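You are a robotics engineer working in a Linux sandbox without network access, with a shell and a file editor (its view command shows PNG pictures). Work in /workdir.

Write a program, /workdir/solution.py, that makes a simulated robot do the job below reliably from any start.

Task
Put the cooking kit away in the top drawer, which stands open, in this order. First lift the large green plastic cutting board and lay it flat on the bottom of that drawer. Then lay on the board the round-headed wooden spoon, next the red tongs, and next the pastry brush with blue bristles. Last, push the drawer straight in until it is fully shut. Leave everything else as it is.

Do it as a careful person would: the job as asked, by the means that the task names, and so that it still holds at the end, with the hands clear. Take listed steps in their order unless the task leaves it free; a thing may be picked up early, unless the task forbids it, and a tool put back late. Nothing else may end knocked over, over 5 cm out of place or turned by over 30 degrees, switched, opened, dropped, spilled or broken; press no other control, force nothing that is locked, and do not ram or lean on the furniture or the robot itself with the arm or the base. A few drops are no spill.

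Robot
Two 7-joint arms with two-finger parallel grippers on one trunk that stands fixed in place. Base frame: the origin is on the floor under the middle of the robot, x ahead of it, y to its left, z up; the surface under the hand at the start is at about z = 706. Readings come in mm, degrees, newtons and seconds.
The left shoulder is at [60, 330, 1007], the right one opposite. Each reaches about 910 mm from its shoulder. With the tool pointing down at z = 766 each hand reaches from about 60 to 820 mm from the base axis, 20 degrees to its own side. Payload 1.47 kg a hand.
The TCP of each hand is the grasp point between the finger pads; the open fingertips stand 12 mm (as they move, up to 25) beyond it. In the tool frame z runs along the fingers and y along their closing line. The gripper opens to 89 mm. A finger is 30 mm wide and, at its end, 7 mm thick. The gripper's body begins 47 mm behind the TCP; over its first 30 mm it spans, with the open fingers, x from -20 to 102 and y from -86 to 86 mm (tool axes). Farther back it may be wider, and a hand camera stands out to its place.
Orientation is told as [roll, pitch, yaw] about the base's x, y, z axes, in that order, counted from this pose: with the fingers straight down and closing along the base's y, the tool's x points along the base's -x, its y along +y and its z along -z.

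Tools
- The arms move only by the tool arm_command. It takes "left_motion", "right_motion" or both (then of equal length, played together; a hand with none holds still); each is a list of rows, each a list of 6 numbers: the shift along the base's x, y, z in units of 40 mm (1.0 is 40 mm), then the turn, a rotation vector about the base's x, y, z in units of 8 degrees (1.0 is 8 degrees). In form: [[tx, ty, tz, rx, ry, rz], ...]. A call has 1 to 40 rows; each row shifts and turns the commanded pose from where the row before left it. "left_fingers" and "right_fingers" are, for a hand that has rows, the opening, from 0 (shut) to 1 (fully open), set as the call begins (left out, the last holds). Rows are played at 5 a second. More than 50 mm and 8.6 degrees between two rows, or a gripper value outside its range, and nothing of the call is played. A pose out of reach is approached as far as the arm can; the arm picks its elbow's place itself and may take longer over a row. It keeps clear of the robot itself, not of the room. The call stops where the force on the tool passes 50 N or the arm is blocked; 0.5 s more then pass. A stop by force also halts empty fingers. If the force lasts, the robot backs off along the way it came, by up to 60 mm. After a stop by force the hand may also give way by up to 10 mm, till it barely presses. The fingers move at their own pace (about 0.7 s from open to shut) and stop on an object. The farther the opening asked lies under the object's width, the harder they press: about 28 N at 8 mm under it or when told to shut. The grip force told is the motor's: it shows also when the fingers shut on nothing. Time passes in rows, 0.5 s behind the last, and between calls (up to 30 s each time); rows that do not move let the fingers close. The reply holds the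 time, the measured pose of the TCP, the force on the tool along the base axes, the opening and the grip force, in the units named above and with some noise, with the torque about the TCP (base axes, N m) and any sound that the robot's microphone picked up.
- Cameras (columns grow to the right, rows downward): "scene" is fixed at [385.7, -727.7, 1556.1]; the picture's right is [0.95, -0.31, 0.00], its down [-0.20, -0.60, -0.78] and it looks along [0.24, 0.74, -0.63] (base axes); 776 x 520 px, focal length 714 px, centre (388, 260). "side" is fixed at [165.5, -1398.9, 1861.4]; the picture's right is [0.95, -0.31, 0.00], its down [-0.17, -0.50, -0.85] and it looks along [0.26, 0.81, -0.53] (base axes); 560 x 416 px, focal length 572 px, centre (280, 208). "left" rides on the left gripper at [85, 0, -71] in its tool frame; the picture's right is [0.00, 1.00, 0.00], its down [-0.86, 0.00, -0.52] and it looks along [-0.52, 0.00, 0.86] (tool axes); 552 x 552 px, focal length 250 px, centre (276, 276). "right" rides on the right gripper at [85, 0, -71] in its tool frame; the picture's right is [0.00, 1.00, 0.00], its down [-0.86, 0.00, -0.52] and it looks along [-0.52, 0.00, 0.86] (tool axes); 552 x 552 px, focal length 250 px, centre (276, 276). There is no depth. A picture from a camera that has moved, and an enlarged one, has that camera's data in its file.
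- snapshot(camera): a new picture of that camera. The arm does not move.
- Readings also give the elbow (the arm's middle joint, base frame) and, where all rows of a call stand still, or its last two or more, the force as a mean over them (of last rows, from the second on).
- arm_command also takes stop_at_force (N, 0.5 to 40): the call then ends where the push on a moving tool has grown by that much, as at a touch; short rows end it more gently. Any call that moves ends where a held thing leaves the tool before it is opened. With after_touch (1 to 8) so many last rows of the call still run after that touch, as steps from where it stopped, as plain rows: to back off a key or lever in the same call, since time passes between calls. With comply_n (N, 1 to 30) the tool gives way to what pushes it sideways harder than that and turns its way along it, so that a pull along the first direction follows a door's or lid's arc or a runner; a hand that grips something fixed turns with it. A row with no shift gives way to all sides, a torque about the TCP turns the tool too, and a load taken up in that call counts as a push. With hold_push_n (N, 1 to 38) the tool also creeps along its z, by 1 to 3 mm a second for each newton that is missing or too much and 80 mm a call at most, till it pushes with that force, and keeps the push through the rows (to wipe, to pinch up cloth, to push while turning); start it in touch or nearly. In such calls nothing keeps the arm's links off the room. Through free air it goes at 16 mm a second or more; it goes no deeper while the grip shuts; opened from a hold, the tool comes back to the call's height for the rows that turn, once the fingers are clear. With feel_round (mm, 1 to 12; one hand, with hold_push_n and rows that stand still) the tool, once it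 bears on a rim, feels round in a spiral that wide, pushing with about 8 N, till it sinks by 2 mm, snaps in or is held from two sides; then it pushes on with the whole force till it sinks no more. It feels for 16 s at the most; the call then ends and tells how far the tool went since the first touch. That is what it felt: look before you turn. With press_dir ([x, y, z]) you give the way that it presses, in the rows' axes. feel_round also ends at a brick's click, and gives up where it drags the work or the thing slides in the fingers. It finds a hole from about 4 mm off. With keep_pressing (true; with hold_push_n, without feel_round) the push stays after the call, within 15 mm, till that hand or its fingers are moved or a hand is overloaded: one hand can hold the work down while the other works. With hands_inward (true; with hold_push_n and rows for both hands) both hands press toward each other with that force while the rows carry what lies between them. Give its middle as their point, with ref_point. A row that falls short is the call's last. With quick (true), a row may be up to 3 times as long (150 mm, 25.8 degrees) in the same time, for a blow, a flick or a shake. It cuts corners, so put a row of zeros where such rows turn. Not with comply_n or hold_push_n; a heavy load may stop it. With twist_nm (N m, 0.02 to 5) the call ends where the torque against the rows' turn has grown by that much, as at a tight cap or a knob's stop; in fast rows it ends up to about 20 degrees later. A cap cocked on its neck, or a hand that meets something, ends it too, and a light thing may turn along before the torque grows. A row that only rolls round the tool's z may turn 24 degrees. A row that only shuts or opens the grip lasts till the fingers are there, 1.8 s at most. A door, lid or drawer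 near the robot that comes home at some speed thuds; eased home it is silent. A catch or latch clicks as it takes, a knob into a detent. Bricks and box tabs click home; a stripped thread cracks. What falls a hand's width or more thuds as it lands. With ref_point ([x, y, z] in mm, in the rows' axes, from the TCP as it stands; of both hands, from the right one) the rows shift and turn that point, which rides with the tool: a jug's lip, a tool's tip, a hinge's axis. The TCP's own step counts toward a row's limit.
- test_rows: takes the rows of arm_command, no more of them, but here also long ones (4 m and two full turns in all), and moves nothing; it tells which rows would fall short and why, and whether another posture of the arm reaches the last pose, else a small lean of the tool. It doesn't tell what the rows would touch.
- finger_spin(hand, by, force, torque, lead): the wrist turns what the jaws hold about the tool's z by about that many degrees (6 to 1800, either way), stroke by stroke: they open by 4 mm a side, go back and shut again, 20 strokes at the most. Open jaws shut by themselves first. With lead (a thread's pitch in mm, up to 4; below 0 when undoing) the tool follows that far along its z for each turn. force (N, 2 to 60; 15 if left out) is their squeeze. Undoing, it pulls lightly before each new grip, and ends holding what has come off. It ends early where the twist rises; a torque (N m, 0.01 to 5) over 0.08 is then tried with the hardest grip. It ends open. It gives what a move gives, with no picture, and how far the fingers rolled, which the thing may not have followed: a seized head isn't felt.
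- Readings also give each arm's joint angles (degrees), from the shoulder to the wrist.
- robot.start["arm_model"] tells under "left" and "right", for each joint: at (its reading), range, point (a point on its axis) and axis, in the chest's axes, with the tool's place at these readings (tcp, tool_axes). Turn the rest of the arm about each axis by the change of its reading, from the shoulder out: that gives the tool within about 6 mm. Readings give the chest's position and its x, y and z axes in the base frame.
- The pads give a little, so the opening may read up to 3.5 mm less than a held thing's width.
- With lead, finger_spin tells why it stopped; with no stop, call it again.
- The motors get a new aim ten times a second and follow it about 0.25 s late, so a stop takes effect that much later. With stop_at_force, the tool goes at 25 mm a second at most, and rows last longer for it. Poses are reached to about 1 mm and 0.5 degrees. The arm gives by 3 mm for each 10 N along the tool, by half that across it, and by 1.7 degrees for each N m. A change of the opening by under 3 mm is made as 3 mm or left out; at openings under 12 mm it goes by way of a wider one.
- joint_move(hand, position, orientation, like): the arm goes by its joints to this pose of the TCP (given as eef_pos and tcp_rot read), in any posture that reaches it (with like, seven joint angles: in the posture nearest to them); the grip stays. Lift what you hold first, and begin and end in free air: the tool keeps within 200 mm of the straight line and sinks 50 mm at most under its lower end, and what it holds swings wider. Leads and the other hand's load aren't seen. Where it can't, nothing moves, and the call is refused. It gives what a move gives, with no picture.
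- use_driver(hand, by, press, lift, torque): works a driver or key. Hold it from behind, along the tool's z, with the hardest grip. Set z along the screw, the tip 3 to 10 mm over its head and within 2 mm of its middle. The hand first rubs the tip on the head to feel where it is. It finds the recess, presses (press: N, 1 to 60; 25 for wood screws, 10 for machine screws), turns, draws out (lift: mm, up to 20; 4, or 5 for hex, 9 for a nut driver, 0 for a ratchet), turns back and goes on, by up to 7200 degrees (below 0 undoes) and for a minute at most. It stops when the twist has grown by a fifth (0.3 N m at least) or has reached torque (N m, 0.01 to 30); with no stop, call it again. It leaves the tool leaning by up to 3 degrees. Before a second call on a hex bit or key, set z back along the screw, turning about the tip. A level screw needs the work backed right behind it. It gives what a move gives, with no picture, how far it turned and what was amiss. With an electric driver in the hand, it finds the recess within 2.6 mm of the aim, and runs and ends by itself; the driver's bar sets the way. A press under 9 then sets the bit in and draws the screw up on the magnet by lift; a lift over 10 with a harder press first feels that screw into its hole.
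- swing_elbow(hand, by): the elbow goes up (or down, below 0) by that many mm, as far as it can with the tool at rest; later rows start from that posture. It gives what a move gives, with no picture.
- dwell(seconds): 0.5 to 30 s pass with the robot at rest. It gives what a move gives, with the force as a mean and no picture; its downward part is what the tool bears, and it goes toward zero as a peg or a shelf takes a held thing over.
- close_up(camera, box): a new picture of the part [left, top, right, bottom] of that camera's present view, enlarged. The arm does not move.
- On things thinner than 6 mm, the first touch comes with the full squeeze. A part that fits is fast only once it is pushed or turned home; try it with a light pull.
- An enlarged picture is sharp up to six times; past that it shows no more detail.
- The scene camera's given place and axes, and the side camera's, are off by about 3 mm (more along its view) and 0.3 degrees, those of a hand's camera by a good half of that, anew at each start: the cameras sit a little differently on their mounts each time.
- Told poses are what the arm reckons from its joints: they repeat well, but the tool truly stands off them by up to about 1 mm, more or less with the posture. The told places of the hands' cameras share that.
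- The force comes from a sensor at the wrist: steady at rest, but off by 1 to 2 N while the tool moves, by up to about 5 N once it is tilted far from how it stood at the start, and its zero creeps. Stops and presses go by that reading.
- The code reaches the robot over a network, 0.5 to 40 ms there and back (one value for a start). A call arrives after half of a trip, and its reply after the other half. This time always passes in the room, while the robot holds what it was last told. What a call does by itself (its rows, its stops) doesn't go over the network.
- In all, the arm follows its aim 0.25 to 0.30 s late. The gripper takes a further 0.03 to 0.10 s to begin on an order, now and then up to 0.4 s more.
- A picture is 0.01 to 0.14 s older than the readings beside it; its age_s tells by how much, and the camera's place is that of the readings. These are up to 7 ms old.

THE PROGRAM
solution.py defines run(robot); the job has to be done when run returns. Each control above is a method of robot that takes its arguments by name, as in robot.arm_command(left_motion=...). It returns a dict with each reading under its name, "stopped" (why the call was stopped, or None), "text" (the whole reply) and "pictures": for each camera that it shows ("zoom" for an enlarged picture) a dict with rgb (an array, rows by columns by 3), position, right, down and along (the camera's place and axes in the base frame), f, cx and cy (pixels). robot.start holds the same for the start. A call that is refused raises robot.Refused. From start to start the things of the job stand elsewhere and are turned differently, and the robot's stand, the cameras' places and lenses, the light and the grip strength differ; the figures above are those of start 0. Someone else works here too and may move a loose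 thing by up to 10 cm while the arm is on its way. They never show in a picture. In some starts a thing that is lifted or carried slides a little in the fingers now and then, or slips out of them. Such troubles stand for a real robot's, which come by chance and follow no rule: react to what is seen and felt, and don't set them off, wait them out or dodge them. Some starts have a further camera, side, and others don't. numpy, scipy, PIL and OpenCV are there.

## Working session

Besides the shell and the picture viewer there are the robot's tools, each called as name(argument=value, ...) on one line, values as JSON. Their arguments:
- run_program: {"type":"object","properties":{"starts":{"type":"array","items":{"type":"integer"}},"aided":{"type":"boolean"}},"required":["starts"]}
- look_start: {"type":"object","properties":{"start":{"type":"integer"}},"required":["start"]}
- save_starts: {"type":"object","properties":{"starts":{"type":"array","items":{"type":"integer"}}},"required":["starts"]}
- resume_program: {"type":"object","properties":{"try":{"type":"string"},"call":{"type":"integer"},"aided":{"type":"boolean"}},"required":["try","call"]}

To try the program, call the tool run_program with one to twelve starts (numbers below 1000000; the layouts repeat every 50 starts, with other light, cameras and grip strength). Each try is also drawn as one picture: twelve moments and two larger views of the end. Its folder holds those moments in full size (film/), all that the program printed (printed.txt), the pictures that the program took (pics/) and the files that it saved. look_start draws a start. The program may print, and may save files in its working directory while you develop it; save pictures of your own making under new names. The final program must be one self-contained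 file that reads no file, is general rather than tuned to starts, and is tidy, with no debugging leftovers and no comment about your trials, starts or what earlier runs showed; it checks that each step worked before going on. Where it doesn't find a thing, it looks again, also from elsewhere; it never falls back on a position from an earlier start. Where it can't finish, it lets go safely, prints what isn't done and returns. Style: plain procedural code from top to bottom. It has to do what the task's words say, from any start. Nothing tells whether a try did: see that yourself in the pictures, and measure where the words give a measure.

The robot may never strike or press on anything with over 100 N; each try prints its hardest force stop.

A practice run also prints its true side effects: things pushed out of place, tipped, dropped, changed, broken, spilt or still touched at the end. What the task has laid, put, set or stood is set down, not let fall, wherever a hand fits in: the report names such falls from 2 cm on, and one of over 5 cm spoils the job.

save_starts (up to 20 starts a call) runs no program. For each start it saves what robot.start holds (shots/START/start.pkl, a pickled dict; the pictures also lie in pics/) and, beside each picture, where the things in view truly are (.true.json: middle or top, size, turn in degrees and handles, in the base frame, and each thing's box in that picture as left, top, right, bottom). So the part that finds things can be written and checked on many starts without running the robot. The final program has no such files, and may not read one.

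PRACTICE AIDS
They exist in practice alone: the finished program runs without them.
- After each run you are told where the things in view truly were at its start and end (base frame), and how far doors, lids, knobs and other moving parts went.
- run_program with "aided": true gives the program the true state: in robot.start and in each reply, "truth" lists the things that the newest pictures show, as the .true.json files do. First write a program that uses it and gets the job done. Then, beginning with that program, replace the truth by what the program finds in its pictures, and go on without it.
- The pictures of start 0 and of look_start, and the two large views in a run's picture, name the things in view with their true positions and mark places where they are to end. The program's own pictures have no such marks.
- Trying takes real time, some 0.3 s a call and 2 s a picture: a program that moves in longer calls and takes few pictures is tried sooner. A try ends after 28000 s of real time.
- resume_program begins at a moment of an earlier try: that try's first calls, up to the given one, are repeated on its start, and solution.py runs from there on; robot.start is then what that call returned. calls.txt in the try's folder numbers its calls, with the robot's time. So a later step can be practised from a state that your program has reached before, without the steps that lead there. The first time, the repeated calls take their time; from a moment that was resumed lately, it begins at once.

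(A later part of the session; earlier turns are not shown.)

```bash
cd /workdir && tail -n 30 runs/053_start4*/printed.txt
```

```text
==> runs/053_start40/printed.txt <==
Done: find the drawer.
Done: lay the board in the drawer.
Done: lay the spoon on the board.
Done: lay the tongs on the board.
Done: lay the brush on the board.
Done: see that all lies in its place.
Done: shut the drawer.

==> runs/053_start41/printed.txt <==
Done: find the drawer.
Done: lay the board in the drawer.
Done: lay the spoon on the board.
Setback: the tongs turned out to lie elsewhere.
Done: lay the tongs on the board.
Done: lay the brush on the board.
Done: see that all lies in its place.
Done: shut the drawer.

==> runs/053_start42/printed.txt <==
Done: find the drawer.
Done: lay the board in the drawer.
Setback: stopped in row 1 (right hand): the held thing left the tool; the commanded pose is now the measured one.
Setback: stopped in row 4 (right hand): the held thing left the tool; the commanded pose is now the measured one.
Setback: stopped in row 18 (right hand): the held thing left the tool; the commanded pose is now the measured one.
Done: lay the spoon on the board.
Done: lay the tongs on the board.
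Done: lay the brush on the board.
Done: see that all lies in its place.
Done: shut the drawer.

==> runs/053_start43/printed.txt <==
Done: find the drawer.
Done: lay the board in the drawer.
Setback: the fingers met something above the spoon.
Done: lay the spoon on the board.
Done: lay the tongs on the board.
Done: lay the brush on the board.
Done: see that all lies in its place.
Done: shut the drawer.

==> runs/053_start44/printed.txt <==
Done: find the drawer.
Done: lay the board in the drawer.
Done: lay the spoon on the board.
Done: lay the tongs on the board.
Done: lay the brush on the board.
Done: see that all lies in its place.
Done: shut the drawer.

==> runs/053_start45/printed.txt <==
Done: find the drawer.
Done: lay the board in the drawer.
Setback: the fingers met something above the spoon.
Setback: stopped in row 18 (right hand): the held thing left the tool; the commanded pose is now the measured one.
Setback: stopped in row 27 (right hand): the held thing left the tool; the commanded pose is now the measured one.
Done: lay the spoon on the board.
Done: lay the tongs on the board.
Done: lay the brush on the board.
Done: see that all lies in its place.
Done: shut the drawer.

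==> runs/053_start46/printed.txt <==
Done: find the drawer.
Done: lay the board in the drawer.
Done: lay the spoon on the board.
Done: lay the tongs on the board.
Done: lay the brush on the board.
Done: see that all lies in its place.
Done: shut the drawer.

==> runs/053_start47/printed.txt <==
Done: find the drawer.
Done: lay the board in the drawer.
Setback: the fingers met something above the spoon.
Done: lay the spoon on the board.
Done: lay the tongs on the board.
Done: lay the brush on the board.
Done: see that all lies in its place.
Done: shut the drawer.

==> runs/053_start48/printed.txt <==
Done: find the drawer.
Setback: the fingers didn't close on the board alone.
Done: lay the board in the drawer.
Done: lay the spoon on the board.
Done: lay the tongs on the board.
Done: lay the brush on the board.
Done: see that all lies in its place.
Done: shut the drawer.

==> runs/053_start49/printed.txt <==
Done: find the drawer.
Done: lay the board in the drawer.
Done: lay the spoon on the board.
Done: lay the tongs on the board.
Done: lay the brush on the board.
Done: see that all lies in its place.
Done: shut the drawer.
```

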